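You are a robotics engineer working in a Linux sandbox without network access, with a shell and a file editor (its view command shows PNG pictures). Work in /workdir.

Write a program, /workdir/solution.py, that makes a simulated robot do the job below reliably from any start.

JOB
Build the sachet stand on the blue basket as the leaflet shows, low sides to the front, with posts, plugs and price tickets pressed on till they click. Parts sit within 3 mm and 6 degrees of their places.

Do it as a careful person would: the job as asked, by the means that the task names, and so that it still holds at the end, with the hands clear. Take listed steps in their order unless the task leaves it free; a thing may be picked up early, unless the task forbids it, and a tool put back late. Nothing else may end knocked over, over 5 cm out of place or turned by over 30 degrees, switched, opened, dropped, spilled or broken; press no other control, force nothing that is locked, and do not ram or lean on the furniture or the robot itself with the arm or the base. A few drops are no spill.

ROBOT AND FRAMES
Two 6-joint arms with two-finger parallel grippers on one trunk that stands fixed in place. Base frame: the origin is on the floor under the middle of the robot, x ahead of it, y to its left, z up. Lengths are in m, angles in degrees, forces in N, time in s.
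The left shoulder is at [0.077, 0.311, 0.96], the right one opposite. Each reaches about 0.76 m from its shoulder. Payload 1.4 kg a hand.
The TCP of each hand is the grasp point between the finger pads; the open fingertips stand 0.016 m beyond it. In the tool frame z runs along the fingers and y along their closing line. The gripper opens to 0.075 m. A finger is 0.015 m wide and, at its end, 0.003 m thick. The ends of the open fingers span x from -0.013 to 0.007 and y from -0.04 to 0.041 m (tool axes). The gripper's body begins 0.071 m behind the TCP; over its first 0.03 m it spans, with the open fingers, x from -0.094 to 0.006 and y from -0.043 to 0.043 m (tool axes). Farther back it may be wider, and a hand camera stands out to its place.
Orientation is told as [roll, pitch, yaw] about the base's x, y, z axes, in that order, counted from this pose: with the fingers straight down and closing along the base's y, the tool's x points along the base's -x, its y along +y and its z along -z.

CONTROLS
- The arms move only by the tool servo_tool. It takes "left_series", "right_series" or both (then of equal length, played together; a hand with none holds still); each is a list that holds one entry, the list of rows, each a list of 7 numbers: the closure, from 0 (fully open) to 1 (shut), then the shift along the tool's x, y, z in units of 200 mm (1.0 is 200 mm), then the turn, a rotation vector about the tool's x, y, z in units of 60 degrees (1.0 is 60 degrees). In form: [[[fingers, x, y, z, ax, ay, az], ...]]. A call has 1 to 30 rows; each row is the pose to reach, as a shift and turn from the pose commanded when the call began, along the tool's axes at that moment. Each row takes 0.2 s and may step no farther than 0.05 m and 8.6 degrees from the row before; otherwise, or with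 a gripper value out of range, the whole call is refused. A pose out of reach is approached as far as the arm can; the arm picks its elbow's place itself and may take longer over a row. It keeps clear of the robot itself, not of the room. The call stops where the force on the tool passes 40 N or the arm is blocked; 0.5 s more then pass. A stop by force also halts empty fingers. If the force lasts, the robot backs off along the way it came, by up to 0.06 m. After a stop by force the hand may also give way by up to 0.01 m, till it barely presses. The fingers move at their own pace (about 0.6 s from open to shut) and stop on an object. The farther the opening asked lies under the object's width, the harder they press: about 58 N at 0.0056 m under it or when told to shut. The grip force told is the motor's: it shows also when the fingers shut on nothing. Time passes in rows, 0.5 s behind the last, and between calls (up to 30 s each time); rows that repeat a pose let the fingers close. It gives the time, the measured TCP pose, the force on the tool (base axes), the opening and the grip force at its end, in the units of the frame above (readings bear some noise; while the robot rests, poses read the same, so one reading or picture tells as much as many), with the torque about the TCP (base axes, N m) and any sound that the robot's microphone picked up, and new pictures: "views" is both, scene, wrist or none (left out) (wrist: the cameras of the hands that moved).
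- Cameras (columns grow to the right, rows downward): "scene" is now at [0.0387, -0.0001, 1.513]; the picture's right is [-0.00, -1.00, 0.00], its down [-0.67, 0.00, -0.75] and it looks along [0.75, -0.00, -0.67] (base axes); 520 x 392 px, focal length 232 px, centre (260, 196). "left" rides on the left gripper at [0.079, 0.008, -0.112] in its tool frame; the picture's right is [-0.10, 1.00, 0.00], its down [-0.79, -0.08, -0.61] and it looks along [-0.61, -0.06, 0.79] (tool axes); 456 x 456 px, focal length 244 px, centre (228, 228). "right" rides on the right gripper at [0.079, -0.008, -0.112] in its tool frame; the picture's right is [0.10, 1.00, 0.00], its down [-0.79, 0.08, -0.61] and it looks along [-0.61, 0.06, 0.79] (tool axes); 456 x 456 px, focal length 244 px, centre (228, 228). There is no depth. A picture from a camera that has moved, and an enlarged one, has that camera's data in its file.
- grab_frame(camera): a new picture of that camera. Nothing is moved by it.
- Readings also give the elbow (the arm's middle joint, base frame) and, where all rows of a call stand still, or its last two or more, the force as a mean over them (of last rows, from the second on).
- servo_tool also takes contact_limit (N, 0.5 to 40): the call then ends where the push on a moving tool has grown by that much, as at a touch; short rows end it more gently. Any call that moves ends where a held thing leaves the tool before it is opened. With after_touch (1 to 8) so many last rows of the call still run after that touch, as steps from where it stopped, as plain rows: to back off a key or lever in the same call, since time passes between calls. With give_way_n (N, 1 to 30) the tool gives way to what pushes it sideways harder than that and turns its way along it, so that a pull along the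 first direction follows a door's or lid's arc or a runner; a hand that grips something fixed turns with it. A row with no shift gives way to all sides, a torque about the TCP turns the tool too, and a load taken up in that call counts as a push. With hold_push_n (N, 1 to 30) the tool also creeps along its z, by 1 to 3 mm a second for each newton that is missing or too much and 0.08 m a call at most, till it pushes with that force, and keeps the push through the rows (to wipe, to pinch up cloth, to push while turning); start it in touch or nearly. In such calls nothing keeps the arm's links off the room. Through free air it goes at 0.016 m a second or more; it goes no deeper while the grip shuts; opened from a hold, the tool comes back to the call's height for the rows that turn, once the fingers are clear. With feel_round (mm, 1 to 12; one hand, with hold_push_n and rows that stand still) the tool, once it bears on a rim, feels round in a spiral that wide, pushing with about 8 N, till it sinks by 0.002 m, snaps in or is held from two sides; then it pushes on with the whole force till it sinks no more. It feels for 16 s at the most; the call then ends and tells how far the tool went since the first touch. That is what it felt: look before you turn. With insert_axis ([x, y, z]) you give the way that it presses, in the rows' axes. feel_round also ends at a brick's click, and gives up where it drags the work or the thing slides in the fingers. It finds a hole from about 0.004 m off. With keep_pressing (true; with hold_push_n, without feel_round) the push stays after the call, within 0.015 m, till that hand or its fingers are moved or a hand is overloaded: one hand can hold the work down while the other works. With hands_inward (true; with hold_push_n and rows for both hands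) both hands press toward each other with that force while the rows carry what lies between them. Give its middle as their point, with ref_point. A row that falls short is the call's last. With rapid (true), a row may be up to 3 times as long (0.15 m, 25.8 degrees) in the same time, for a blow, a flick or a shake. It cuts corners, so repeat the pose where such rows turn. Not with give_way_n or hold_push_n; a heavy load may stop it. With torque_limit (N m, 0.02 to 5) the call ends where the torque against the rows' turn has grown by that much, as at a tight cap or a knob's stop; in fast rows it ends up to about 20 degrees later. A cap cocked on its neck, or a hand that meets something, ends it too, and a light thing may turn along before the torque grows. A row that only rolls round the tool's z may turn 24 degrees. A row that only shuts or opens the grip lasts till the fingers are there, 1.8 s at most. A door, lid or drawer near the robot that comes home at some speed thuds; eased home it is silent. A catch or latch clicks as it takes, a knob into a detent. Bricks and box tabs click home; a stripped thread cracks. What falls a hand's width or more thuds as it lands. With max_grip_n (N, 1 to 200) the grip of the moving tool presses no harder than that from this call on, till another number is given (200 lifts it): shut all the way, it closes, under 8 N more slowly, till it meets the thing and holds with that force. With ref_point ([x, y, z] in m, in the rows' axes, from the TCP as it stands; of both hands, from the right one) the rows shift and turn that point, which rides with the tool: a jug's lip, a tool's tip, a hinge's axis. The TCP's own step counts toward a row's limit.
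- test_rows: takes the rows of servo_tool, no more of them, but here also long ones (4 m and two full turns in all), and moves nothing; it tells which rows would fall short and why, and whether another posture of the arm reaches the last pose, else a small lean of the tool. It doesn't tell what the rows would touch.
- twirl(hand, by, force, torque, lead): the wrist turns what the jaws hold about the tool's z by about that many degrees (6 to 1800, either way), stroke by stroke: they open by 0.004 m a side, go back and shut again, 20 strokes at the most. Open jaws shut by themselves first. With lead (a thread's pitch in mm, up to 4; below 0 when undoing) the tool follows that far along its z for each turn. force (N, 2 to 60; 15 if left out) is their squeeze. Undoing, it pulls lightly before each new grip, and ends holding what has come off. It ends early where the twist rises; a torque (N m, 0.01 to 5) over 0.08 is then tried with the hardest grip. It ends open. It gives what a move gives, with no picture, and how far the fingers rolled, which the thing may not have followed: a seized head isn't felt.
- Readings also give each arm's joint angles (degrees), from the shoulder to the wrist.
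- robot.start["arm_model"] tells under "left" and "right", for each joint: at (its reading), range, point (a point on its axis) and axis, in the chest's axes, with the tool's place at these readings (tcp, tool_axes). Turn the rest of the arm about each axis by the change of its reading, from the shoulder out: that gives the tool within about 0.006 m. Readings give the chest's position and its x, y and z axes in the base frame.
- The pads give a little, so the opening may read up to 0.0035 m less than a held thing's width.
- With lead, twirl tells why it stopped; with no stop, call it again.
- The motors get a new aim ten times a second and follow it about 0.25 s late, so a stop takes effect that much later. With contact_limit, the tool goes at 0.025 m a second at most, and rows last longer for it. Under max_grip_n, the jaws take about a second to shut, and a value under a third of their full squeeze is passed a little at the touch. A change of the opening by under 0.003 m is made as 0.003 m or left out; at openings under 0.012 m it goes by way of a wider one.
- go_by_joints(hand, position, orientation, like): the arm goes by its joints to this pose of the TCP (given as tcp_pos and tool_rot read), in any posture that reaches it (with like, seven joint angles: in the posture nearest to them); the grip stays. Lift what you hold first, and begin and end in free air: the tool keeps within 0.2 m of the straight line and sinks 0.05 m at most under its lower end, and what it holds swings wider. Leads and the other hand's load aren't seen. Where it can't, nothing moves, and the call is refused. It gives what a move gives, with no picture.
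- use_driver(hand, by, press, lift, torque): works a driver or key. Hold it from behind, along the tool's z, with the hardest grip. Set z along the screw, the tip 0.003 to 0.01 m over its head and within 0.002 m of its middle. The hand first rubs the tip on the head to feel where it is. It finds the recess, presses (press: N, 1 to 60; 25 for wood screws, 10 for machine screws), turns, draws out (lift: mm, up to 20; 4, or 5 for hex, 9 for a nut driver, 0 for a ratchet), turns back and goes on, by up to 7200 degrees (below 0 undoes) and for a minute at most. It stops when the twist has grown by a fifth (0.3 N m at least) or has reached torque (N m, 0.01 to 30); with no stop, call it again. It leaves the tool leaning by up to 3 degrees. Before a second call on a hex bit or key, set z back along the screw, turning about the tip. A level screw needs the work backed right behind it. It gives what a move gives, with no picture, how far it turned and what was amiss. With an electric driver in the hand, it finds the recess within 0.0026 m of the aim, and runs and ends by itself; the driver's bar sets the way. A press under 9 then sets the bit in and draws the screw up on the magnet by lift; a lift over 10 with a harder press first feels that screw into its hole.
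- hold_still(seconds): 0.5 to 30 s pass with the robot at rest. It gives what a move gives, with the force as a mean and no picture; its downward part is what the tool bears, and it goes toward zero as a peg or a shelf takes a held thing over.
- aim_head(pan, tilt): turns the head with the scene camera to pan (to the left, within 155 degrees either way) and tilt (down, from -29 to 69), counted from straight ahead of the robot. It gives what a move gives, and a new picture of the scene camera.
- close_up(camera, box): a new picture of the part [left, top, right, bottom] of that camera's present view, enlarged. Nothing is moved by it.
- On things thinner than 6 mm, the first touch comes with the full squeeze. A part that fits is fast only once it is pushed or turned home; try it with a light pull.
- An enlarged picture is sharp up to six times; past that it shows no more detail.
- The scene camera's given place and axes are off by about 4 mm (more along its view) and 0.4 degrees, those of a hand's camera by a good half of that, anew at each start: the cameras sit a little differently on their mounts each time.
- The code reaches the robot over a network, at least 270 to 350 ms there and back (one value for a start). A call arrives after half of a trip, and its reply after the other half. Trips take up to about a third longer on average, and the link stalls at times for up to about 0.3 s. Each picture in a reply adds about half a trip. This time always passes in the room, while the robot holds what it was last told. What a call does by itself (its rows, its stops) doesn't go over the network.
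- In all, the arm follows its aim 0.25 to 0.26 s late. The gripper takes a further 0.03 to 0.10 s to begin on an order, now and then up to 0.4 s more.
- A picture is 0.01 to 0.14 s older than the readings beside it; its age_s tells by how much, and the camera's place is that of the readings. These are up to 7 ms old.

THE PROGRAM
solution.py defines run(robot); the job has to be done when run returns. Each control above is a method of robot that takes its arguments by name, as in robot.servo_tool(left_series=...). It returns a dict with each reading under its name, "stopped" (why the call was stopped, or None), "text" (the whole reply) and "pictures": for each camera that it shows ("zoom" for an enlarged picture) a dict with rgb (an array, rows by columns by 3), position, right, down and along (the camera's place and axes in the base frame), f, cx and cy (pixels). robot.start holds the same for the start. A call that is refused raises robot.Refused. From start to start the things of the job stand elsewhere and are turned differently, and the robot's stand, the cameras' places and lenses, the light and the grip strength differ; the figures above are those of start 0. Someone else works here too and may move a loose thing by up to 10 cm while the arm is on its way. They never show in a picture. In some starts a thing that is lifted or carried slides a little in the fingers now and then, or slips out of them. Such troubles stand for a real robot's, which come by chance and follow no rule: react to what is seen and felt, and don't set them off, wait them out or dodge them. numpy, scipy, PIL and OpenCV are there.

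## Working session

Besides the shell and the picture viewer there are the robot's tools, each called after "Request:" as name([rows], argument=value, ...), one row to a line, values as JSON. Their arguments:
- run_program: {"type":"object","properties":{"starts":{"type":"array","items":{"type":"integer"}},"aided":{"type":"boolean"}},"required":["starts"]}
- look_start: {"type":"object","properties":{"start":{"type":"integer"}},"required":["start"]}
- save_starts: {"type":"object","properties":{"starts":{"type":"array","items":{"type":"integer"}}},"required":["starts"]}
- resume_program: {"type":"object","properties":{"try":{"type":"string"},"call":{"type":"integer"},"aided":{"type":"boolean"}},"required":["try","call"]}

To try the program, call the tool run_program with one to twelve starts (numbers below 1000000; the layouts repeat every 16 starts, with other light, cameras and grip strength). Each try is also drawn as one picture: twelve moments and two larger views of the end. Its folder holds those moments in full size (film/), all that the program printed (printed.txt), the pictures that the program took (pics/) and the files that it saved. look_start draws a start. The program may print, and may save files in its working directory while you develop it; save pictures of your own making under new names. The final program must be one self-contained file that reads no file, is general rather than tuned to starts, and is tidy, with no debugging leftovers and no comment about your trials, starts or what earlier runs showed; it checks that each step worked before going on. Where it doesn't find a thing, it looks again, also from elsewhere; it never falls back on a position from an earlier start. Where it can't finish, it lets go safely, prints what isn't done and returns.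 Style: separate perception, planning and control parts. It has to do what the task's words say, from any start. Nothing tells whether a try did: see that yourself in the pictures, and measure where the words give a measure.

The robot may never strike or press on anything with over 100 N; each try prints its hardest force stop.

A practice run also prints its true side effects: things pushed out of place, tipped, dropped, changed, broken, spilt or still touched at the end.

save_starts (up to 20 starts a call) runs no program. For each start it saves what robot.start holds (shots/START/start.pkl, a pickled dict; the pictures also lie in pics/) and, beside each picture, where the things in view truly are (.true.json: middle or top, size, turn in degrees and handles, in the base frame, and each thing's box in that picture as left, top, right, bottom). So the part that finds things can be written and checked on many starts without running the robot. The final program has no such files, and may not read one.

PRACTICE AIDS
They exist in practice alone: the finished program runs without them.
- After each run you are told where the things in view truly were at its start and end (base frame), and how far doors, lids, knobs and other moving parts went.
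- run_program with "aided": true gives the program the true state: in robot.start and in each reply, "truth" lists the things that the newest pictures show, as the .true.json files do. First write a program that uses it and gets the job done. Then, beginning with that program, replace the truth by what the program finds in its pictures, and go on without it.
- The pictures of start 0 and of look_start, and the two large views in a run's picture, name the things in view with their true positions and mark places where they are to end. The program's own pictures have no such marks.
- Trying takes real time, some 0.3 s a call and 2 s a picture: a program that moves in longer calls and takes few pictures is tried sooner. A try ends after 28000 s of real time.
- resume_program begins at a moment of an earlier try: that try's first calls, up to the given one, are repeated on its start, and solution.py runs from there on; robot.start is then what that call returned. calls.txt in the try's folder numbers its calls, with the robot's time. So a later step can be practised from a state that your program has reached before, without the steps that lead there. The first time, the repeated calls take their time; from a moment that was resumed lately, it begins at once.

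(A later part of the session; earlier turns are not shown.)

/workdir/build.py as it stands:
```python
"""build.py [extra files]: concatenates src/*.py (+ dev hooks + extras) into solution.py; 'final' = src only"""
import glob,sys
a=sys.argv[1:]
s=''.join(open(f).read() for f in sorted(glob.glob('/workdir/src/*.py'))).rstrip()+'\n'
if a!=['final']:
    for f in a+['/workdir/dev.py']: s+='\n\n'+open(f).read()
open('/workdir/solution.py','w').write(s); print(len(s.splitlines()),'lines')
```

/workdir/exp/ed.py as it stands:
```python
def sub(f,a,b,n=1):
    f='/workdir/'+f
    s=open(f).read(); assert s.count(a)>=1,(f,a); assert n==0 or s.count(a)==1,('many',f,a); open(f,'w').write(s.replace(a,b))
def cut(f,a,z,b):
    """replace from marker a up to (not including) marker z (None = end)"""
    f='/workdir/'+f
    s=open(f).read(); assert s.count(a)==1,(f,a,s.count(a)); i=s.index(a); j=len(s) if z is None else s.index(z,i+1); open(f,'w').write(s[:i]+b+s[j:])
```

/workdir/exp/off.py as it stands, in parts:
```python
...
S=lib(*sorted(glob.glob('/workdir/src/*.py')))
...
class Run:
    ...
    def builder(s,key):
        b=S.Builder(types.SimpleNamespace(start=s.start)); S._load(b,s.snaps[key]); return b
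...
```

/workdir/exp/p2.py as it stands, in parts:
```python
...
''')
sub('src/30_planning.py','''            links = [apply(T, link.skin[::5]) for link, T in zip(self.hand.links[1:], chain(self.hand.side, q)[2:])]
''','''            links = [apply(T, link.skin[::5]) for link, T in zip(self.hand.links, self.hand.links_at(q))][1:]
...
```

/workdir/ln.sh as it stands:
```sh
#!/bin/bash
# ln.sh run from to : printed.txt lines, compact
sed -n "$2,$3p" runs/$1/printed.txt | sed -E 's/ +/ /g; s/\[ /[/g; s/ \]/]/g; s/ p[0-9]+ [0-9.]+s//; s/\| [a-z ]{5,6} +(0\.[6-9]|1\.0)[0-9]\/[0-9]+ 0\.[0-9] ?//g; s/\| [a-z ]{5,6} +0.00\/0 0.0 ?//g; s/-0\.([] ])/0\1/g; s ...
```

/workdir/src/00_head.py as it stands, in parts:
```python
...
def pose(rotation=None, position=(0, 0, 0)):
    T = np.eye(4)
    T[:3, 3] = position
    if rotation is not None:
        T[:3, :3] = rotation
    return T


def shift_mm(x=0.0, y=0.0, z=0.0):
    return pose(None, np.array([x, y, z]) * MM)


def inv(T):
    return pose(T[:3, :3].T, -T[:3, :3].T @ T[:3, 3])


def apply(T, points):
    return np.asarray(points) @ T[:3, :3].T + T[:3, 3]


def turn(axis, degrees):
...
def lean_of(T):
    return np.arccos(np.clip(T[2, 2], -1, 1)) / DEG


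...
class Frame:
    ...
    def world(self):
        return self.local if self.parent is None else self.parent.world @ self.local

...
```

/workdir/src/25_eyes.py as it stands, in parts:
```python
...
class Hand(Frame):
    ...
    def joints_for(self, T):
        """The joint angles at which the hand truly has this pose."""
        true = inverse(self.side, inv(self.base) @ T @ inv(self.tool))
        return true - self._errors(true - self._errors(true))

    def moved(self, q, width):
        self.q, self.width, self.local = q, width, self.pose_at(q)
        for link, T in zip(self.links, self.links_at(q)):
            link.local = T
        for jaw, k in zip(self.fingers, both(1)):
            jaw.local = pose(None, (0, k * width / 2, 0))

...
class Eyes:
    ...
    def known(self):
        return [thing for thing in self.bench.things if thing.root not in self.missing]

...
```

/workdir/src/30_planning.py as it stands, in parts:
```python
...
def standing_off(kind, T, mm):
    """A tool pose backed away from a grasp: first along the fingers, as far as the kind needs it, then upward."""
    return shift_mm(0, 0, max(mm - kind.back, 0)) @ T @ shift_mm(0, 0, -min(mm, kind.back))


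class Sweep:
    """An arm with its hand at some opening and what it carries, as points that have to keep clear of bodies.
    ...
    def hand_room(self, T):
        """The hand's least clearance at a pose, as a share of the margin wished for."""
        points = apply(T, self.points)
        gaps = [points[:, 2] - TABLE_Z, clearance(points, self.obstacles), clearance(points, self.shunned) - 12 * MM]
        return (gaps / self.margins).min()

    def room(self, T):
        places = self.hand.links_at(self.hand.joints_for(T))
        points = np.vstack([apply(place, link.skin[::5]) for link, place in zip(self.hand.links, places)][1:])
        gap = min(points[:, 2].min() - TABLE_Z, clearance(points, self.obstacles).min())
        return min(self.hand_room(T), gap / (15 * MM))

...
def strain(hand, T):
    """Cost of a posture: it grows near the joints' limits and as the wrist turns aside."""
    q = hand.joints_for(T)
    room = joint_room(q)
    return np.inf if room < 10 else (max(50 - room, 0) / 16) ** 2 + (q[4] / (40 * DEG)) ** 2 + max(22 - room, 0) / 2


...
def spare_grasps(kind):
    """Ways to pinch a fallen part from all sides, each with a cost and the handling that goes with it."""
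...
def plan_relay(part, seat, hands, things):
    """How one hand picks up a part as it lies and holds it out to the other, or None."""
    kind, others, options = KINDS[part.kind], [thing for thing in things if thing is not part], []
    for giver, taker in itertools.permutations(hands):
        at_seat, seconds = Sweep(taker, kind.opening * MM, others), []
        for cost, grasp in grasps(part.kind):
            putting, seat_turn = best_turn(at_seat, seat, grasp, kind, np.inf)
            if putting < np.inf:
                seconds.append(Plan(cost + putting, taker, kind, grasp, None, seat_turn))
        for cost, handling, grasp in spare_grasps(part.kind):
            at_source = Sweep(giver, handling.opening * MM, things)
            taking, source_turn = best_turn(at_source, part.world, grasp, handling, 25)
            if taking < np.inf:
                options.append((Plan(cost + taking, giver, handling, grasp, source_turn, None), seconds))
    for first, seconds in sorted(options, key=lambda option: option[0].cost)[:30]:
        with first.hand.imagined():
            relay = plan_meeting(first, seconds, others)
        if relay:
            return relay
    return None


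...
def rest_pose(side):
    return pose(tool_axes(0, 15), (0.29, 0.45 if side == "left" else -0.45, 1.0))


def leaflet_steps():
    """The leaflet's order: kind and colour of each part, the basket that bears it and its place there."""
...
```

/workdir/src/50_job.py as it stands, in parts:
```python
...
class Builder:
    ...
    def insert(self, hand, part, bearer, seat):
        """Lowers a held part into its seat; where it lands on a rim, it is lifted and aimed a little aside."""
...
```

```bash
cd /workdir && cat > exp/t60.py <<'E'
from off import *
steps=list(S.leaflet_steps())
for run,key,n in (('022_start0','survey290',17),('022_start6','survey223',17),('022_start0','survey386',1),('022_start6','survey306',1)):
    R=Run(run)
    if key not in R.snaps: key=min((k for k in R.snaps if k.startswith('survey') and int(k[6:])>=int(key[6:])),key=lambda k:int(k[6:]))
    b=R.builder(key); kind,colour,bearer,at=steps[n]
    part=[t for t in b.bench.things if t.kind==kind and t.parent is None][0]
    seat=b.bench.baskets[bearer].world@S.shift_mm(*at); things=b.eyes.known()
    print(run,key,part.name,'\n',part.world[:3])
    for h in b.hands:
        rows=[]
        for cost,hd,g in S.spare_grasps(kind):
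            sw=S.Sweep(h,hd.opening*S.MM,things)
            for a in range(0,360,hd.symmetry):
                T=part.world@S.pose(S.turn('z',a))@g; st=S.strain(h,T)
                if st<25: rows.append((sw.hand_room(T),st,cost,hd.width,180-S.lean_of(T),min(sw.room(S.standing_off(hd,T,mm)) for mm in (20,48))))
        rows.sort(reverse=True); print(h.side,len(rows)); print(np.array(rows[:4]))
    t=time.time(); print(S.plan_relay(part,seat,b.hands,things) is not None,time.time()-t)
E
./py exp/t60.py
```

```text
022_start0 survey290 white plug 
 [[ 0.   -0.94  0.34  0.43]
 [-0.   -0.34 -0.94 -0.28]
 [ 1.    0.   -0.    0.75]]
left 1020
[[ 0.79  5.56  6.   12.   49.74  2.33]
 [ 0.79  5.56  6.   12.   49.74  2.33]
 [ 0.78  2.16  6.   12.   50.46  2.33]
 [ 0.78  2.16  6.   12.   50.46  2.33]]
right 1560
[[ 0.92  2.02  6.   12.   39.74  2.33]
 [ 0.92  2.02  6.   12.   39.74  2.33]
 [ 0.9   2.12  6.   12.   40.77  2.33]
 [ 0.9   2.12  6.   12.   40.77  2.33]]
False 14.193623065948486Traceback (most recent call last):
  File "/workdir/exp/t60.py", line 7, in <module>
    part=[t for t in b.bench.things if t.kind==kind and t.parent is None][0]
         ~~~~~~~~~~~~~~~~~~~~~~~~~~~~~~~~~~~~~~~~~~~~~~~~~~~~~~~~~~~~~~~~^^^
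IndexError: list index out of range
```

```bash
cd /workdir && cat > exp/t61.py <<'E'
from off import *
steps=list(S.leaflet_steps())
R=Run('022_start0'); b=R.builder('survey290'); kind,colour,bearer,at=steps[17]
part=[t for t in b.bench.things if t.kind==kind and t.parent is None][0]
seat=b.bench.baskets[bearer].world@S.shift_mm(*at); things=b.eyes.known()
pm=S.plan_meeting
def spy(first,seconds,things):
    giver=first.hand; giver.moved(giver.joints_for(S.rest_pose(giver.side)),first.kind.opening*S.MM)
    def best(op):
        giver.moved(giver.q,op); out=[]
        for s in seconds:
            sw=S.Sweep(s.hand,s.kind.opening*S.MM,giver.bodies)
            out+=[(sw.hand_room(giver.world@S.inv(first.grasp)@S.pose(S.turn('z',a))@s.grasp),a,180-S.lean_of(s.grasp)) for a in range(0,360,45)]
        return np.array(max(out,default=(0,0,0)))
    print(giver.side,'%.1f'%first.cost,'axis in tool',S.inv(first.grasp)[:3,2],S.apply(S.inv(first.grasp),(0,0,.005))*1e3,len(seconds),best(first.kind.opening*S.MM),best(.012))
S.plan_meeting=spy
S.plan_relay(part,seat,b.hands,things)
E
./py exp/t61.py
```

```text
right 4.7 axis in tool [-0.94  0.    0.34] [ 0.  0. 10.] 0 [0 0 0] [0 0 0]
right 4.7 axis in tool [-0.94 -0.    0.34] [ 0.  0. 10.] 0 [0 0 0] [0 0 0]
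right 5.0 axis in tool [-0.98  0.    0.17] [ 0.  0. 10.] 0 [0 0 0] [0 0 0]
right 5.0 axis in tool [-0.98 -0.    0.17] [ 0.  0. 10.] 0 [0 0 0] [0 0 0]
right 5.6 axis in tool [-1.  0.  0.] [ 0.  0. 10.] 0 [0 0 0] [0 0 0]
right 5.6 axis in tool [-1. -0. -0.] [ 0.  0. 10.] 0 [0 0 0] [0 0 0]
right 5.7 axis in tool [-0.98  0.   -0.17] [ 0.  0. 10.] 0 [0 0 0] [0 0 0]
right 5.7 axis in tool [-0.98 -0.   -0.17] [ 0.  0. 10.] 0 [0 0 0] [0 0 0]
right 6.3 axis in tool [-0.94 -0.   -0.34] [ 0.  0. 10.] 0 [0 0 0] [0 0 0]
right 6.3 axis in tool [-0.94  0.   -0.34] [ 0.  0. 10.] 0 [0 0 0] [0 0 0]
right 6.5 axis in tool [-0.87 -0.    0.5 ] [ 0.  0. 10.] 0 [0 0 0] [0 0 0]
right 6.5 axis in tool [-0.87  0.    0.5 ] [ 0.  0. 10.] 0 [0 0 0] [0 0 0]
right 6.8 axis in tool [-1.  0.  0.] [ 2.  0. 13.] 0 [0 0 0] [0 0 0]
right 6.8 axis in tool [-1. -0. -0.] [ 2.  0. 13.] 0 [0 0 0] [0 0 0]
right 7.1 axis in tool [-0.98 -0.    0.17] [ 2.  0. 13.] 0 [0 0 0] [0 0 0]
right 7.1 axis in tool [-0.98  0.    0.17] [ 2.  0. 13.] 0 [0 0 0] [0 0 0]
right 8.0 axis in tool [-0.98 -0.   -0.17] [ 2.  0. 13.] 0 [0 0 0] [0 0 0]
right 8.0 axis in tool [-0.98  0.   -0.17] [ 2.  0. 13.] 0 [0 0 0] [0 0 0]
right 8.0 axis in tool [-0.94  0.    0.34] [ 2.  0. 13.] 0 [0 0 0] [0 0 0]
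right 8.0 axis in tool [-0.94 -0.    0.34] [ 2.  0. 13.] 0 [0 0 0] [0 0 0]
right 8.3 axis in tool [-0.87  0.    0.5 ] [ 2.   0.  16.5] 0 [0 0 0] [0 0 0]
right 8.3 axis in tool [-0.87 -0.    0.5 ] [ 2.  -0.  16.5] 0 [0 0 0] [0 0 0]
right 8.4 axis in tool [-0.94  0.    0.34] [ 2.   0.  16.5] 0 [0 0 0] [0 0 0]
right 8.4 axis in tool [-0.94 -0.    0.34] [ 2.   0.  16.5] 0 [0 0 0] [0 0 0]
right 8.4 axis in tool [0.87 0.   0.5 ] [ 0.  0. 10.] 0 [0 0 0] [0 0 0]
right 8.4 axis in tool [0.87 0.   0.5 ] [ 0.  0. 10.] 0 [0 0 0] [0 0 0]
right 8.6 axis in tool [-0.77 -0.    0.64] [ 2.   0.  16.5] 0 [0 0 0] [0 0 0]
right 8.6 axis in tool [-0.77  0.    0.64] [ 2.   0.  16.5] 0 [0 0 0] [0 0 0]
right 8.7 axis in tool [-0.98  0.    0.17] [ 2.   0.  16.5] 0 [0 0 0] [0 0 0]
right 8.7 axis in tool [-0.98 -0.    0.17] [ 2.   0.  16.5] 0 [0 0 0] [0 0 0]
```

```bash
cd /workdir && ./py - <<'E'
import sys; sys.path.insert(0,'exp')
from ed import *
sub('src/30_planning.py',"for cost, handling, grasp in spare_grasps(part.kind):","for cost, handling, grasp in spare_grasps(part.kind) if seconds else []:")
sub('exp/t60.py',"('022_start6','survey223',17),","")
sub('exp/t60.py',"b.bench.things if t.kind==kind and t.parent is None][0]","b.bench.things if t.parent is None and t not in b.bench.bases][0]")
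E
./py exp/t60.py
```

```text
022_start0 survey290 white plug 
 [[ 0.   -0.94  0.34  0.43]
 [-0.   -0.34 -0.94 -0.28]
 [ 1.    0.   -0.    0.75]]
left 1020
[[ 0.79  5.56  6.   12.   49.74  2.33]
 [ 0.79  5.56  6.   12.   49.74  2.33]
 [ 0.78  2.16  6.   12.   50.46  2.33]
 [ 0.78  2.16  6.   12.   50.46  2.33]]
right 1560
[[ 0.92  2.02  6.   12.   39.74  2.33]
 [ 0.92  2.02  6.   12.   39.74  2.33]
 [ 0.9   2.12  6.   12.   40.77  2.33]
 [ 0.9   2.12  6.   12.   40.77  2.33]]
True 4.8974151611328125
022_start0 survey386 white divider 
 [[-1.   -0.07 -0.06  0.56]
 [ 0.09 -0.8  -0.59 -0.23]
 [-0.   -0.59  0.81  0.75]]
left 88
[[-0.16  9.07  9.   30.   67.78 -0.09]
 [-0.16  9.07  9.   30.   67.78 -0.09]
 [-0.21  8.67  6.   30.   67.78 -0.28]
 [-0.21  8.67  6.   30.   67.78 -0.28]]
right 190
[[ 0.57  7.66  6.    3.   37.55  0.71]
 [ 0.57  7.66  6.    3.   37.55  0.71]
 [ 0.48  0.66  9.    3.   40.9   0.68]
 [ 0.48  0.66  9.    3.   40.9   0.68]]
False 2.759735107421875
022_start6 survey306 red ticket 
 [[-0.99  0.01 -0.14  0.48]
 [ 0.14  0.01 -0.99 -0.26]
 [-0.01 -1.   -0.01  0.76]]
left 254
[[-1.84  9.07  9.   30.   70.38 -1.01]
 [-1.84  9.07  9.   30.   70.38 -1.01]
 [-2.27  8.67  6.   30.   70.38 -1.44]
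 [-2.27  8.67  6.   30.   70.38 -1.44]]
right 128
[[-0.07  2.14  0.   30.    9.64 -0.11]
 [-0.07  2.14  0.   30.    9.64 -0.11]
 [-0.07  0.2   0.   30.    0.66 -0.09]
 [-0.07  0.2   0.   30.    0.66 -0.09]]
False 0.07062315940856934
```

```bash
cd /workdir; cp -r src bak/src_023; ./py build.py exp/opt.py
```

```text
2160 lines
```

Request:
run_program(starts=[29,30,31,33,34,35,36,37,38,39,40,41])

```text
start 29: the program ran to its end; ended at 2924 s after 1105 calls; force stops 0; side effects: none; picture: runs/023_start29/film.png
truly, at the start (base frame, m): blue basket middle [0.643, -0.043, 0.762], turned -94.0 degrees; basket divider middle [0.514, -0.223, 0.774], turned -65.0 degrees; red basket middle [0.712, 0.222, 0.762], turned -72.0 degrees; basket divider middle [0.531, -0.26, 0.774], turned -65.0 degrees; green basket middle [0.701, -0.354, 0.762], turned -87.0 degrees; basket divider middle [0.548, -0.296, 0.774], turned -65.0 degrees; header sign middle [0.763, -0.063, 0.781], turned -89.0 degrees; blue price ticket middle [0.474, -0.092, 0.769], turned -110.0 degrees; blue post middle [0.428, 0.204, 0.788], turned -66.0 degrees; blue post middle [0.444, 0.167, 0.788], turned -66.0 degrees; blue post middle [0.46, 0.13, 0.788], turned -66.0 degrees; blue post middle [0.476, 0.094, 0.788], turned -66.0 degrees; red price ticket middle [0.513, 0.018, 0.769], turned -110.0 degrees; red post middle [0.468, 0.221, 0.788], turned -66.0 degrees; red post middle [0.484, 0.185, 0.788], turned -66.0 degrees; red post middle [0.5, 0.148, 0.788], turned -66.0 degrees
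truly, at the end (base frame, m): blue basket middle [0.679, -0.042, 0.762], turned -93.0 degrees; basket divider middle [0.677, -0.043, 0.97], turned -93.0 degrees; red basket middle [0.678, -0.042, 0.862], turned -93.0 degrees; basket divider middle [0.678, -0.042, 0.87], turned -93.0 degrees; green basket middle [0.678, -0.042, 0.962], turned -93.0 degrees; basket divider middle [0.679, -0.041, 0.77], turned -93.0 degrees; header sign middle [0.737, -0.046, 1.004], turned -93.0 degrees; blue price ticket middle [0.622, 0.007, 0.773], turned -94.0 degrees; blue post middle [0.625, 0.057, 0.812], turned -26.0 degrees; blue post middle [0.744, 0.05, 0.812], turned -103.0 degrees; blue post middle [0.613, -0.133, 0.812], turned -79.0 degrees; blue post middle [0.733, -0.14, 0.812], turned -93.0 degrees; red price ticket middle [0.621, 0.006, 0.873], turned -93.0 degrees; red post middle [0.624, 0.056, 0.912], turned -74.0 degrees; red post middle [0.744, 0.049, 0.912], turned -33.0 degrees; red post middle [0.613, -0.133, 0.912], turned -93.0 degrees

start 30: the program ran to its end; ended at 1945 s after 844 calls; force stops 0; side effects: none; picture: runs/023_start30/film.png
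truly, at the start (base frame, m): blue basket middle [0.617, -0.063, 0.762], turned -78.0 degrees; basket divider middle [0.491, -0.244, 0.774], turned -95.0 degrees; red basket middle [0.698, 0.215, 0.762], turned -101.0 degrees; basket divider middle [0.488, -0.284, 0.774], turned -95.0 degrees; green basket middle [0.672, -0.355, 0.762], turned -96.0 degrees; basket divider middle [0.484, -0.324, 0.774], turned -95.0 degrees; header sign middle [0.771, -0.046, 0.781], turned -88.0 degrees; blue price ticket middle [0.467, -0.076, 0.769], turned -94.0 degrees; blue post middle [0.487, 0.252, 0.788], turned -111.0 degrees; blue post middle [0.473, 0.215, 0.788], turned -111.0 degrees; blue post middle [0.459, 0.178, 0.788], turned -111.0 degrees; blue post middle [0.445, 0.14, 0.788], turned -111.0 degrees; red price ticket middle [0.475, 0.04, 0.769], turned -94.0 degrees; red post middle [0.528, 0.237, 0.788], turned -111.0 degrees; red post middle [0.514, 0.199, 0.788], turned -111.0 degrees; red post middle [0.5, 0.162, 0.788], turned -111.0 degrees
truly, at the end (base frame, m): blue basket middle [0.615, -0.041, 0.762], turned -70.0 degrees; basket divider middle [0.614, -0.041, 0.97], turned -70.0 degrees; red basket middle [0.615, -0.041, 0.862], turned -70.0 degrees; basket divider middle [0.615, -0.041, 0.87], turned -70.0 degrees; green basket middle [0.615, -0.041, 0.962], turned -70.0 degrees; basket divider middle [0.616, -0.04, 0.77], turned -70.0 degrees; header sign middle [0.671, -0.02, 1.004], turned -70.0 degrees; blue price ticket middle [0.544, -0.019, 0.773], turned -70.0 degrees; blue post middle [0.526, 0.027, 0.812], turned -134.0 degrees; blue post middle [0.639, 0.069, 0.812], turned -120.0 degrees; blue post middle [0.592, -0.151, 0.812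], turned -137.0 degrees; blue post middle [0.705, -0.109, 0.812], turned -139.0 degrees; red price ticket middle [0.543, -0.019, 0.873], turned -70.0 degrees; red post middle [0.525, 0.027, 0.912], turned -119.0 degrees; red post middle [0.638, 0.069, 0.912], turned -121.0 degrees; red post middle [0.592, -0.151, 0.912], turned -140.0 degrees

start 31: the program ran to its end; ended at 1913 s after 804 calls; force stops 0; side effects: none; picture: runs/023_start31/film.png
truly, at the start (base frame, m): blue basket middle [0.621, -0.076, 0.762], turned -87.0 degrees; basket divider middle [0.473, -0.218, 0.774], turned -100.0 degrees; red basket middle [0.709, 0.244, 0.762], turned -102.0 degrees; basket divider middle [0.466, -0.257, 0.774], turned -100.0 degrees; green basket middle [0.66, -0.358, 0.762], turned -101.0 degrees; basket divider middle [0.46, -0.297, 0.774], turned -100.0 degrees; header sign middle [0.776, -0.077, 0.781], turned -108.0 degrees; blue price ticket middle [0.459, -0.124, 0.769], turned -99.0 degrees; blue post middle [0.507, 0.23, 0.788], turned -117.0 degrees; blue post middle [0.489, 0.194, 0.788], turned -117.0 degrees; blue post middle [0.471, 0.158, 0.788], turned -117.0 degrees; blue post middle [0.453, 0.123, 0.788], turned -117.0 degrees; red price ticket middle [0.477, -0.009, 0.769], turned -99.0 degrees; red post middle [0.546, 0.21, 0.788], turned -117.0 degrees; red post middle [0.528, 0.174, 0.788], turned -117.0 degrees; red post middle [0.51, 0.139, 0.788], turned -117.0 degrees
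truly, at the end (base frame, m): blue basket middle [0.615, -0.062, 0.762], turned -83.0 degrees; basket divider middle [0.614, -0.062, 0.97], turned -83.0 degrees; red basket middle [0.614, -0.062, 0.862], turned -83.0 degrees; basket divider middle [0.614, -0.062, 0.87], turned -83.0 degrees; green basket middle [0.614, -0.062, 0.962], turned -83.0 degrees; basket divider middle [0.616, -0.062, 0.77], turned -83.0 degrees; header sign middle [0.673, -0.055, 1.004], turned -83.0 degrees; blue price ticket middle [0.55, -0.024, 0.773], turned -84.0 degrees; blue post middle [0.544, 0.025, 0.812], turned -131.0 degrees; blue post middle [0.664, 0.039, 0.812], turned -134.0 degrees; blue post middle [0.566, -0.163, 0.812], turned -143.0 degrees; blue post middle [0.686, -0.149, 0.812], turned -143.0 degrees; red price ticket middle [0.55, -0.024, 0.873], turned -84.0 degrees; red post middle [0.544, 0.025, 0.912], turned -133.0 degrees; red post middle [0.663, 0.039, 0.912], turned -123.0 degrees; red post middle [0.566, -0.163, 0.912], turned -144.0 degrees

start 33: the program ran to its end; ended at 1965 s after 848 calls; force stops 0; side effects: none; picture: runs/023_start33/film.png
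truly, at the start (base frame, m): blue basket middle [0.613, -0.067, 0.762], turned -75.0 degrees; basket divider middle [0.481, -0.231, 0.774], turned -92.0 degrees; red basket middle [0.699, 0.212, 0.762], turned -79.0 degrees; basket divider middle [0.479, -0.271, 0.774], turned -92.0 degrees; green basket middle [0.691, -0.333, 0.762], turned -93.0 degrees; basket divider middle [0.478, -0.311, 0.774], turned -92.0 degrees; header sign middle [0.75, -0.063, 0.781], turned -89.0 degrees; blue price ticket middle [0.465, -0.008, 0.769], turned -87.0 degrees; blue post middle [0.5, 0.31, 0.788], turned -118.0 degrees; blue post middle [0.481, 0.274, 0.788], turned -118.0 degrees; blue post middle [0.463, 0.239, 0.788], turned -118.0 degrees; blue post middle [0.444, 0.204, 0.788], turned -118.0 degrees; red price ticket middle [0.458, 0.108, 0.769], turned -87.0 degrees; red post middle [0.539, 0.289, 0.788], turned -118.0 degrees; red post middle [0.52, 0.254, 0.788], turned -118.0 degrees; red post middle [0.502, 0.218, 0.788], turned -118.0 degrees
truly, at the end (base frame, m): blue basket middle [0.599, -0.085, 0.762], turned -66.0 degrees; basket divider middle [0.599, -0.085, 0.97], turned -66.0 degrees; red basket middle [0.599, -0.084, 0.862], turned -66.0 degrees; basket divider middle [0.598, -0.085, 0.87], turned -67.0 degrees; green basket middle [0.598, -0.085, 0.962], turned -66.0 degrees; basket divider middle [0.599, -0.084, 0.77], turned -67.0 degrees; header sign middle [0.653, -0.061, 1.004], turned -66.0 degrees; blue price ticket middle [0.526, -0.067, 0.773], turned -67.0 degrees; blue post middle [0.506, -0.021, 0.812], turned -151.0 degrees; blue post middle [0.616, 0.027, 0.812], turned -137.0 degrees; blue post middle [0.582, -0.196, 0.812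], turned -156.0 degrees; blue post middle [0.692, -0.148, 0.812], turned -146.0 degrees; red price ticket middle [0.526, -0.067, 0.873], turned -67.0 degrees; red post middle [0.506, -0.021, 0.912], turned -149.0 degrees; red post middle [0.616, 0.027, 0.912], turned -123.0 degrees; red post middle [0.582, -0.196, 0.912], turned -146.0 degrees

start 34: the program ran to its end; ended at 2025 s after 820 calls; force stops 0; side effects: none; picture: runs/023_start34/film.png
truly, at the start (base frame, m): blue basket middle [0.641, -0.047, 0.762], turned -89.0 degrees; basket divider middle [0.466, -0.224, 0.774], turned -92.0 degrees; red basket middle [0.798, 0.2, 0.762], turned -74.0 degrees; basket divider middle [0.465, -0.264, 0.774], turned -92.0 degrees; green basket middle [0.689, -0.314, 0.762], turned -73.0 degrees; basket divider middle [0.463, -0.304, 0.774], turned -92.0 degrees; header sign middle [0.775, -0.05, 0.781], turned -99.0 degrees; blue price ticket middle [0.485, -0.081, 0.769], turned -82.0 degrees; blue post middle [0.438, 0.239, 0.788], turned -68.0 degrees; blue post middle [0.453, 0.202, 0.788], turned -68.0 degrees; blue post middle [0.468, 0.165, 0.788], turned -68.0 degrees; blue post middle [0.483, 0.128, 0.788], turned -68.0 degrees; red price ticket middle [0.469, 0.034, 0.769], turned -82.0 degrees; red post middle [0.478, 0.256, 0.788], turned -68.0 degrees; red post middle [0.493, 0.219, 0.788], turned -68.0 degrees; red post middle [0.509, 0.182, 0.788], turned -68.0 degrees
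truly, at the end (base frame, m): blue basket middle [0.628, -0.044, 0.762], turned -86.0 degrees; basket divider middle [0.627, -0.045, 0.97], turned -86.0 degrees; red basket middle [0.627, -0.045, 0.862], turned -86.0 degrees; basket divider middle [0.628, -0.045, 0.87], turned -86.0 degrees; green basket middle [0.627, -0.045, 0.962], turned -86.0 degrees; basket divider middle [0.629, -0.045, 0.77], turned -86.0 degrees; header sign middle [0.687, -0.041, 1.004], turned -86.0 degrees; blue price ticket middle [0.565, -0.004, 0.773], turned -86.0 degrees; blue post middle [0.561, 0.046, 0.812], turned -84.0 degrees; blue post middle [0.681, 0.055, 0.812], turned -106.0 degrees; blue post middle [0.575, -0.144, 0.812], turned -96.0 degrees; blue post middle [0.694, -0.135, 0.812], turned -95.0 degrees; red price ticket middle [0.564, -0.004, 0.873], turned -86.0 degrees; red post middle [0.561, 0.046, 0.912], turned -85.0 degrees; red post middle [0.68, 0.054, 0.912], turned -96.0 degrees; red post middle [0.574, -0.144, 0.912], turned -107.0 degrees

start 35: the program ran to its end; ended at 1805 s after 785 calls; force stops 0; side effects: none; picture: runs/023_start35/film.png
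truly, at the start (base frame, m): blue basket middle [0.593, -0.05, 0.762], turned -83.0 degrees; basket divider middle [0.479, -0.209, 0.774], turned -89.0 degrees; red basket middle [0.685, 0.211, 0.762], turned -81.0 degrees; basket divider middle [0.48, -0.249, 0.774], turned -89.0 degrees; green basket middle [0.651, -0.351, 0.762], turned -84.0 degrees; basket divider middle [0.48, -0.289, 0.774], turned -89.0 degrees; header sign middle [0.759, -0.108, 0.781], turned -84.0 degrees; blue price ticket middle [0.466, -0.133, 0.769], turned -89.0 degrees; blue post middle [0.435, 0.239, 0.788], turned -66.0 degrees; blue post middle [0.451, 0.203, 0.788], turned -66.0 degrees; blue post middle [0.468, 0.166, 0.788], turned -66.0 degrees; blue post middle [0.484, 0.13, 0.788], turned -66.0 degrees; red price ticket middle [0.463, -0.017, 0.769], turned -89.0 degrees; red post middle [0.476, 0.257, 0.788], turned -66.0 degrees; red post middle [0.492, 0.221, 0.788], turned -66.0 degrees; red post middle [0.508, 0.184, 0.788], turned -66.0 degrees
truly, at the end (base frame, m): blue basket middle [0.586, -0.052, 0.762], turned -81.0 degrees; basket divider middle [0.585, -0.053, 0.97], turned -81.0 degrees; red basket middle [0.586, -0.053, 0.862], turned -81.0 degrees; basket divider middle [0.586, -0.053, 0.87], turned -81.0 degrees; green basket middle [0.585, -0.053, 0.962], turned -81.0 degrees; basket divider middle [0.586, -0.052, 0.77], turned -81.0 degrees; header sign middle [0.644, -0.044, 1.004], turned -81.0 degrees; blue price ticket middle [0.52, -0.017, 0.773], turned -81.0 degrees; blue post middle [0.512, 0.032, 0.812], turned -91.0 degrees; blue post middle [0.631, 0.051, 0.812], turned -101.0 degrees; blue post middle [0.542, -0.156, 0.812], turned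 -101.0 degrees; blue post middle [0.66, -0.137, 0.812], turned -92.0 degrees; red price ticket middle [0.52, -0.018, 0.873], turned -81.0 degrees; red post middle [0.512, 0.032, 0.912], turned -90.0 degrees; red post middle [0.63, 0.05, 0.912], turned -100.0 degrees; red post middle [0.541, -0.156, 0.912], turned -91.0 degrees

start 36: the program ran to its end; ended at 2029 s after 839 calls; force stops 0; side effects: none; picture: runs/023_start36/film.png
truly, at the start (base frame, m): blue basket middle [0.602, -0.068, 0.762], turned -90.0 degrees; basket divider middle [0.498, -0.239, 0.774], turned -77.0 degrees; red basket middle [0.762, 0.247, 0.762], turned -105.0 degrees; basket divider middle [0.507, -0.278, 0.774], turned -77.0 degrees; green basket middle [0.684, -0.358, 0.762], turned -99.0 degrees; basket divider middle [0.517, -0.317, 0.774], turned -77.0 degrees; header sign middle [0.784, -0.083, 0.781], turned -107.0 degrees; blue price ticket middle [0.495, -0.142, 0.769], turned -89.0 degrees; blue post middle [0.469, 0.209, 0.788], turned -93.0 degrees; blue post middle [0.467, 0.169, 0.788], turned -93.0 degrees; blue post middle [0.465, 0.129, 0.788], turned -93.0 degrees; blue post middle [0.463, 0.089, 0.788], turned -93.0 degrees; red price ticket middle [0.493, -0.026, 0.769], turned -89.0 degrees; red post middle [0.513, 0.206, 0.788], turned -93.0 degrees; red post middle [0.511, 0.166, 0.788], turned -93.0 degrees; red post middle [0.509, 0.126, 0.788], turned -93.0 degrees
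truly, at the end (base frame, m): blue basket middle [0.598, -0.06, 0.762], turned -92.0 degrees; basket divider middle [0.596, -0.06, 0.97], turned -92.0 degrees; red basket middle [0.598, -0.06, 0.862], turned -92.0 degrees; basket divider middle [0.598, -0.06, 0.87], turned -92.0 degrees; green basket middle [0.597, -0.06, 0.962], turned -92.0 degrees; basket divider middle [0.599, -0.06, 0.77], turned -92.0 degrees; header sign middle [0.657, -0.062, 1.004], turned -92.0 degrees; blue price ticket middle [0.54, -0.012, 0.773], turned -93.0 degrees; blue post middle [0.543, 0.038, 0.812], turned -99.0 degrees; blue post middle [0.662, 0.032, 0.812], turned -113.0 degrees; blue post middle [0.534, -0.152, 0.812], turned -133.0 degrees; blue post middle [0.654, -0.157, 0.812], turned -133.0 degrees; red price ticket middle [0.54, -0.012, 0.873], turned -93.0 degrees; red post middle [0.542, 0.038, 0.912], turned -112.0 degrees; red post middle [0.662, 0.032, 0.912], turned -112.0 degrees; red post middle [0.534, -0.152, 0.912], turned -133.0 degrees

start 37: the program ran to its end; ended at 1929 s after 820 calls; force stops 0; side effects: none; picture: runs/023_start37/film.png
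truly, at the start (base frame, m): blue basket middle [0.607, -0.054, 0.762], turned -83.0 degrees; basket divider middle [0.507, -0.229, 0.774], turned -95.0 degrees; red basket middle [0.704, 0.257, 0.762], turned -76.0 degrees; basket divider middle [0.503, -0.269, 0.774], turned -95.0 degrees; green basket middle [0.671, -0.335, 0.762], turned -79.0 degrees; basket divider middle [0.499, -0.309, 0.774], turned -95.0 degrees; header sign middle [0.745, -0.036, 0.781], turned -83.0 degrees; blue price ticket middle [0.459, -0.139, 0.769], turned -93.0 degrees; blue post middle [0.447, 0.284, 0.788], turned -97.0 degrees; blue post middle [0.442, 0.244, 0.788], turned -97.0 degrees; blue post middle [0.437, 0.205, 0.788], turned -97.0 degrees; blue post middle [0.433, 0.165, 0.788], turned -97.0 degrees; red price ticket middle [0.466, -0.023, 0.769], turned -93.0 degrees; red post middle [0.49, 0.279, 0.788], turned -97.0 degrees; red post middle [0.486, 0.239, 0.788], turned -97.0 degrees; red post middle [0.481, 0.2, 0.788], turned -97.0 degrees
truly, at the end (base frame, m): blue basket middle [0.606, -0.072, 0.762], turned -84.0 degrees; basket divider middle [0.604, -0.072, 0.97], turned -84.0 degrees; red basket middle [0.605, -0.073, 0.862], turned -84.0 degrees; basket divider middle [0.606, -0.072, 0.87], turned -84.0 degrees; green basket middle [0.605, -0.073, 0.962], turned -84.0 degrees; basket divider middle [0.607, -0.073, 0.77], turned -84.0 degrees; header sign middle [0.664, -0.066, 1.004], turned -84.0 degrees; blue price ticket middle [0.541, -0.034, 0.773], turned -84.0 degrees; blue post middle [0.536, 0.016, 0.812], turned -138.0 degrees; blue post middle [0.556, -0.173, 0.812], turned -134.0 degrees; blue post middle [0.676, -0.161, 0.812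], turned -134.0 degrees; red price ticket middle [0.541, -0.034, 0.873], turned -84.0 degrees; red post middle [0.535, 0.015, 0.912], turned -124.0 degrees; red post middle [0.655, 0.028, 0.912], turned -123.0 degrees; red post middle [0.556, -0.173, 0.912], turned -133.0 degrees; red post middle [0.675, -0.161, 0.912], turned -132.0 degrees

start 38: the program ran to its end; ended at 1965 s after 816 calls; force stops 0; side effects: none; picture: runs/023_start38/film.png
truly, at the start (base frame, m): blue basket middle [0.637, -0.045, 0.762], turned -86.0 degrees; basket divider middle [0.49, -0.209, 0.774], turned -96.0 degrees; red basket middle [0.659, 0.215, 0.762], turned -94.0 degrees; basket divider middle [0.485, -0.249, 0.774], turned -96.0 degrees; green basket middle [0.676, -0.329, 0.762], turned -97.0 degrees; basket divider middle [0.481, -0.289, 0.774], turned -96.0 degrees; header sign middle [0.758, -0.05, 0.781], turned -90.0 degrees; blue price ticket middle [0.505, -0.12, 0.769], turned -81.0 degrees; blue post middle [0.462, 0.225, 0.788], turned -79.0 degrees; blue post middle [0.469, 0.186, 0.788], turned -79.0 degrees; blue post middle [0.476, 0.147, 0.788], turned -79.0 degrees; blue post middle [0.484, 0.107, 0.788], turned -79.0 degrees; red price ticket middle [0.486, -0.006, 0.769], turned -81.0 degrees; red post middle [0.505, 0.233, 0.788], turned -79.0 degrees; red post middle [0.512, 0.194, 0.788], turned -79.0 degrees; red post middle [0.52, 0.155, 0.788], turned -79.0 degrees
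truly, at the end (base frame, m): blue basket middle [0.643, -0.03, 0.762], turned -85.0 degrees; basket divider middle [0.641, -0.031, 0.97], turned -84.0 degrees; red basket middle [0.643, -0.03, 0.862], turned -85.0 degrees; basket divider middle [0.643, -0.03, 0.87], turned -85.0 degrees; green basket middle [0.642, -0.03, 0.962], turned -85.0 degrees; basket divider middle [0.644, -0.03, 0.77], turned -85.0 degrees; header sign middle [0.702, -0.025, 1.004], turned -85.0 degrees; blue price ticket middle [0.579, 0.009, 0.773], turned -85.0 degrees; blue post middle [0.574, 0.058, 0.812], turned -93.0 degrees; blue post middle [0.593, -0.131, 0.812], turned -112.0 degrees; blue post middle [0.712, -0.119, 0.812], turned -106.0 degrees; red price ticket middle [0.579, 0.009, 0.873], turned -85.0 degrees; red post middle [0.574, 0.059, 0.912], turned -95.0 degrees; red post middle [0.693, 0.07, 0.912], turned -94.0 degrees; red post middle [0.592, -0.131, 0.912], turned -104.0 degrees; red post middle [0.711, -0.119, 0.912], turned -105.0 degrees

start 39: the program ran to its end; ended at 1915 s after 796 calls; force stops 0; side effects: none; picture: runs/023_start39/film.png
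truly, at the start (base frame, m): blue basket middle [0.641, -0.074, 0.762], turned -88.0 degrees; basket divider middle [0.479, -0.179, 0.774], turned -88.0 degrees; red basket middle [0.72, 0.195, 0.762], turned -80.0 degrees; basket divider middle [0.48, -0.219, 0.774], turned -88.0 degrees; green basket middle [0.676, -0.368, 0.762], turned -72.0 degrees; basket divider middle [0.482, -0.259, 0.774], turned -88.0 degrees; header sign middle [0.757, -0.055, 0.781], turned -94.0 degrees; blue price ticket middle [0.473, -0.044, 0.769], turned -112.0 degrees; blue post middle [0.462, 0.282, 0.788], turned -88.0 degrees; blue post middle [0.464, 0.242, 0.788], turned -88.0 degrees; blue post middle [0.466, 0.202, 0.788], turned -88.0 degrees; blue post middle [0.467, 0.162, 0.788], turned -88.0 degrees; red price ticket middle [0.516, 0.063, 0.769], turned -112.0 degrees; red post middle [0.506, 0.283, 0.788], turned -88.0 degrees; red post middle [0.508, 0.243, 0.788], turned -88.0 degrees; red post middle [0.51, 0.204, 0.788], turned -88.0 degrees
truly, at the end (base frame, m): blue basket middle [0.638, -0.057, 0.762], turned -86.0 degrees; basket divider middle [0.636, -0.056, 0.97], turned -86.0 degrees; red basket middle [0.637, -0.056, 0.862], turned -86.0 degrees; basket divider middle [0.638, -0.056, 0.87], turned -86.0 degrees; green basket middle [0.637, -0.056, 0.962], turned -86.0 degrees; basket divider middle [0.638, -0.057, 0.77], turned -86.0 degrees; header sign middle [0.697, -0.052, 1.004], turned -86.0 degrees; blue price ticket middle [0.575, -0.016, 0.773], turned -86.0 degrees; blue post middle [0.571, 0.034, 0.812], turned -111.0 degrees; blue post middle [0.691, 0.042, 0.812], turned -149.0 degrees; blue post middle [0.585, -0.156, 0.812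], turned -127.0 degrees; blue post middle [0.705, -0.147, 0.812], turned -126.0 degrees; red price ticket middle [0.574, -0.016, 0.873], turned -86.0 degrees; red post middle [0.57, 0.034, 0.912], turned -106.0 degrees; red post middle [0.69, 0.043, 0.912], turned -136.0 degrees; red post middle [0.584, -0.156, 0.912], turned -127.0 degrees

start 40: the program ran to its end; ended at 2048 s after 812 calls; force stops 0; side effects: none; picture: runs/023_start40/film.png
truly, at the start (base frame, m): blue basket middle [0.622, -0.045, 0.762], turned -86.0 degrees; basket divider middle [0.463, -0.231, 0.774], turned -96.0 degrees; red basket middle [0.706, 0.228, 0.762], turned -56.0 degrees; basket divider middle [0.458, -0.271, 0.774], turned -96.0 degrees; green basket middle [0.689, -0.311, 0.762], turned -92.0 degrees; basket divider middle [0.454, -0.311, 0.774], turned -96.0 degrees; header sign middle [0.74, -0.052, 0.781], turned -89.0 degrees; blue price ticket middle [0.471, -0.11, 0.769], turned -94.0 degrees; blue post middle [0.445, 0.283, 0.788], turned -84.0 degrees; blue post middle [0.449, 0.244, 0.788], turned -84.0 degrees; blue post middle [0.453, 0.204, 0.788], turned -84.0 degrees; blue post middle [0.457, 0.164, 0.788], turned -84.0 degrees; red price ticket middle [0.479, 0.006, 0.769], turned -94.0 degrees; red post middle [0.488, 0.288, 0.788], turned -84.0 degrees; red post middle [0.493, 0.248, 0.788], turned -84.0 degrees; red post middle [0.497, 0.208, 0.788], turned -84.0 degrees
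truly, at the end (base frame, m): blue basket middle [0.615, -0.063, 0.762], turned -90.0 degrees; basket divider middle [0.614, -0.063, 0.97], turned -90.0 degrees; red basket middle [0.614, -0.063, 0.862], turned -90.0 degrees; basket divider middle [0.615, -0.063, 0.87], turned -90.0 degrees; green basket middle [0.614, -0.063, 0.962], turned -90.0 degrees; basket divider middle [0.615, -0.063, 0.77], turned -90.0 degrees; header sign middle [0.674, -0.063, 1.004], turned -90.0 degrees; blue price ticket middle [0.555, -0.018, 0.773], turned -90.0 degrees; blue post middle [0.555, 0.032, 0.812], turned -115.0 degrees; blue post middle [0.555, -0.158, 0.812], turned -119.0 degrees; blue post middle [0.675, -0.157, 0.812], turned -119.0 degrees; red price ticket middle [0.554, -0.018, 0.873], turned -89.0 degrees; red post middle [0.554, 0.032, 0.912], turned -109.0 degrees; red post middle [0.674, 0.033, 0.912], turned -109.0 degrees; red post middle [0.555, -0.158, 0.912], turned -119.0 degrees; red post middle [0.675, -0.157, 0.912], turned -118.0 degrees

start 41: the program ran to its end; ended at 1934 s after 825 calls; force stops 0; side effects: none; picture: runs/023_start41/film.png
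truly, at the start (base frame, m): blue basket middle [0.622, -0.078, 0.762], turned -94.0 degrees; red basket middle [0.666, 0.203, 0.762], turned -90.0 degrees; basket divider middle [0.506, -0.273, 0.774], turned -94.0 degrees; green basket middle [0.695, -0.35, 0.762], turned -108.0 degrees; basket divider middle [0.503, -0.312, 0.774], turned -94.0 degrees; header sign middle [0.763, -0.076, 0.781], turned -82.0 degrees; blue price ticket middle [0.499, -0.082, 0.769], turned -74.0 degrees; blue post middle [0.473, 0.24, 0.788], turned -85.0 degrees; blue post middle [0.477, 0.2, 0.788], turned -85.0 degrees; blue post middle [0.48, 0.16, 0.788], turned -85.0 degrees; blue post middle [0.484, 0.121, 0.788], turned -85.0 degrees; red price ticket middle [0.467, 0.029, 0.769], turned -74.0 degrees; red post middle [0.517, 0.244, 0.788], turned -85.0 degrees; red post middle [0.52, 0.204, 0.788], turned -85.0 degrees; red post middle [0.524, 0.164, 0.788], turned -85.0 degrees; red post middle [0.528, 0.125, 0.788], turned -85.0 degrees
truly, at the end (base frame, m): blue basket middle [0.617, -0.068, 0.762], turned -92.0 degrees; basket divider middle [0.616, -0.067, 0.97], turned -92.0 degrees; red basket middle [0.616, -0.067, 0.862], turned -92.0 degrees; basket divider middle [0.617, -0.067, 0.87], turned -92.0 degrees; green basket middle [0.616, -0.067, 0.962], turned -92.0 degrees; basket divider middle [0.617, -0.068, 0.77], turned -92.0 degrees; header sign middle [0.676, -0.068, 1.004], turned -92.0 degrees; blue price ticket middle [0.558, -0.021, 0.773], turned -92.0 degrees; blue post middle [0.559, 0.029, 0.812], turned -99.0 degrees; blue post middle [0.679, 0.026, 0.812], turned -91.0 degrees; blue post middle [0.554, -0.161, 0.812], turned -121.0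 degrees; blue post middle [0.674, -0.164, 0.812], turned -121.0 degrees; red price ticket middle [0.558, -0.02, 0.873], turned -92.0 degrees; red post middle [0.559, 0.03, 0.912], turned -111.0 degrees; red post middle [0.679, 0.026, 0.912], turned -123.0 degrees; red post middle [0.553, -0.16, 0.912], turned -120.0 degrees
```

```bash
cd /workdir; for d in runs/023*; do echo "$d snaps $(grep -c 'heard: snap' $d/printed.txt) thuds $(grep -c thud $d/printed.txt) $(grep -E 'is built|cannot go' $d/printed.txt) $(grep -E '^calls' $d/printed.txt | cut -c1-50)"; grep -nE "looking again|slipped|Error|!!" $d/printed.txt | grep -v "heard: snap'" | cut -c1-160; done
```

```text
runs/023_start29 snaps 13 thuds 0 the stand is built calls 1105 pics 298 real 4432 s cpu 244           
82:the white divider sticks on its way in; looking again
109:the white divider sticks on its way in; looking again
153:the white divider sticks on its way in; looking again
200:the white divider sticks on its way in; looking again
349:the red basket is not where it was; looking again
runs/023_start30 snaps 13 thuds 0 the stand is built calls 844 pics 237 real 2888 s cpu 143            
runs/023_start31 snaps 13 thuds 0 the stand is built calls 804 pics 230 real 2826 s cpu 181            
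runs/023_start33 snaps 13 thuds 0 the stand is built calls 848 pics 241 real 2888 s cpu 137            
419:the green ticket went down beside its place; looking again
runs/023_start34 snaps 13 thuds 0 the stand is built calls 820 pics 229 real 2988 s cpu 172            
runs/023_start35 snaps 13 thuds 0 the stand is built calls 785 pics 221 real 2614 s cpu 118            
runs/023_start36 snaps 13 thuds 0 the stand is built calls 839 pics 241 real 3010 s cpu 164            
520:the white plug sticks on its way in; looking again
runs/023_start37 snaps 13 thuds 0 the stand is built calls 820 pics 228 real 2862 s cpu 151            
runs/023_start38 snaps 13 thuds 0 the stand is built calls 816 pics 235 real 2841 s cpu 167            
180:   !! call 258 stopped in row 7 (left hand): the held thing left the tool; the commanded pose is now the measured one ['stopped in row 7 (left hand): the he
182:the red basket has slipped out of the left hand
183:stopped in row 7 (left hand): the held thing left the tool; the commanded pose is now the measured one; looking again
runs/023_start39 snaps 13 thuds 0 the stand is built calls 796 pics 229 real 2991 s cpu 163            
runs/023_start40 snaps 13 thuds 0 the stand is built calls 812 pics 238 real 3142 s cpu 197            
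442:no hand can take the yellow header; looking again
runs/023_start41 snaps 13 thuds 0 the stand is built calls 825 pics 231 real 2908 s cpu 144            
```

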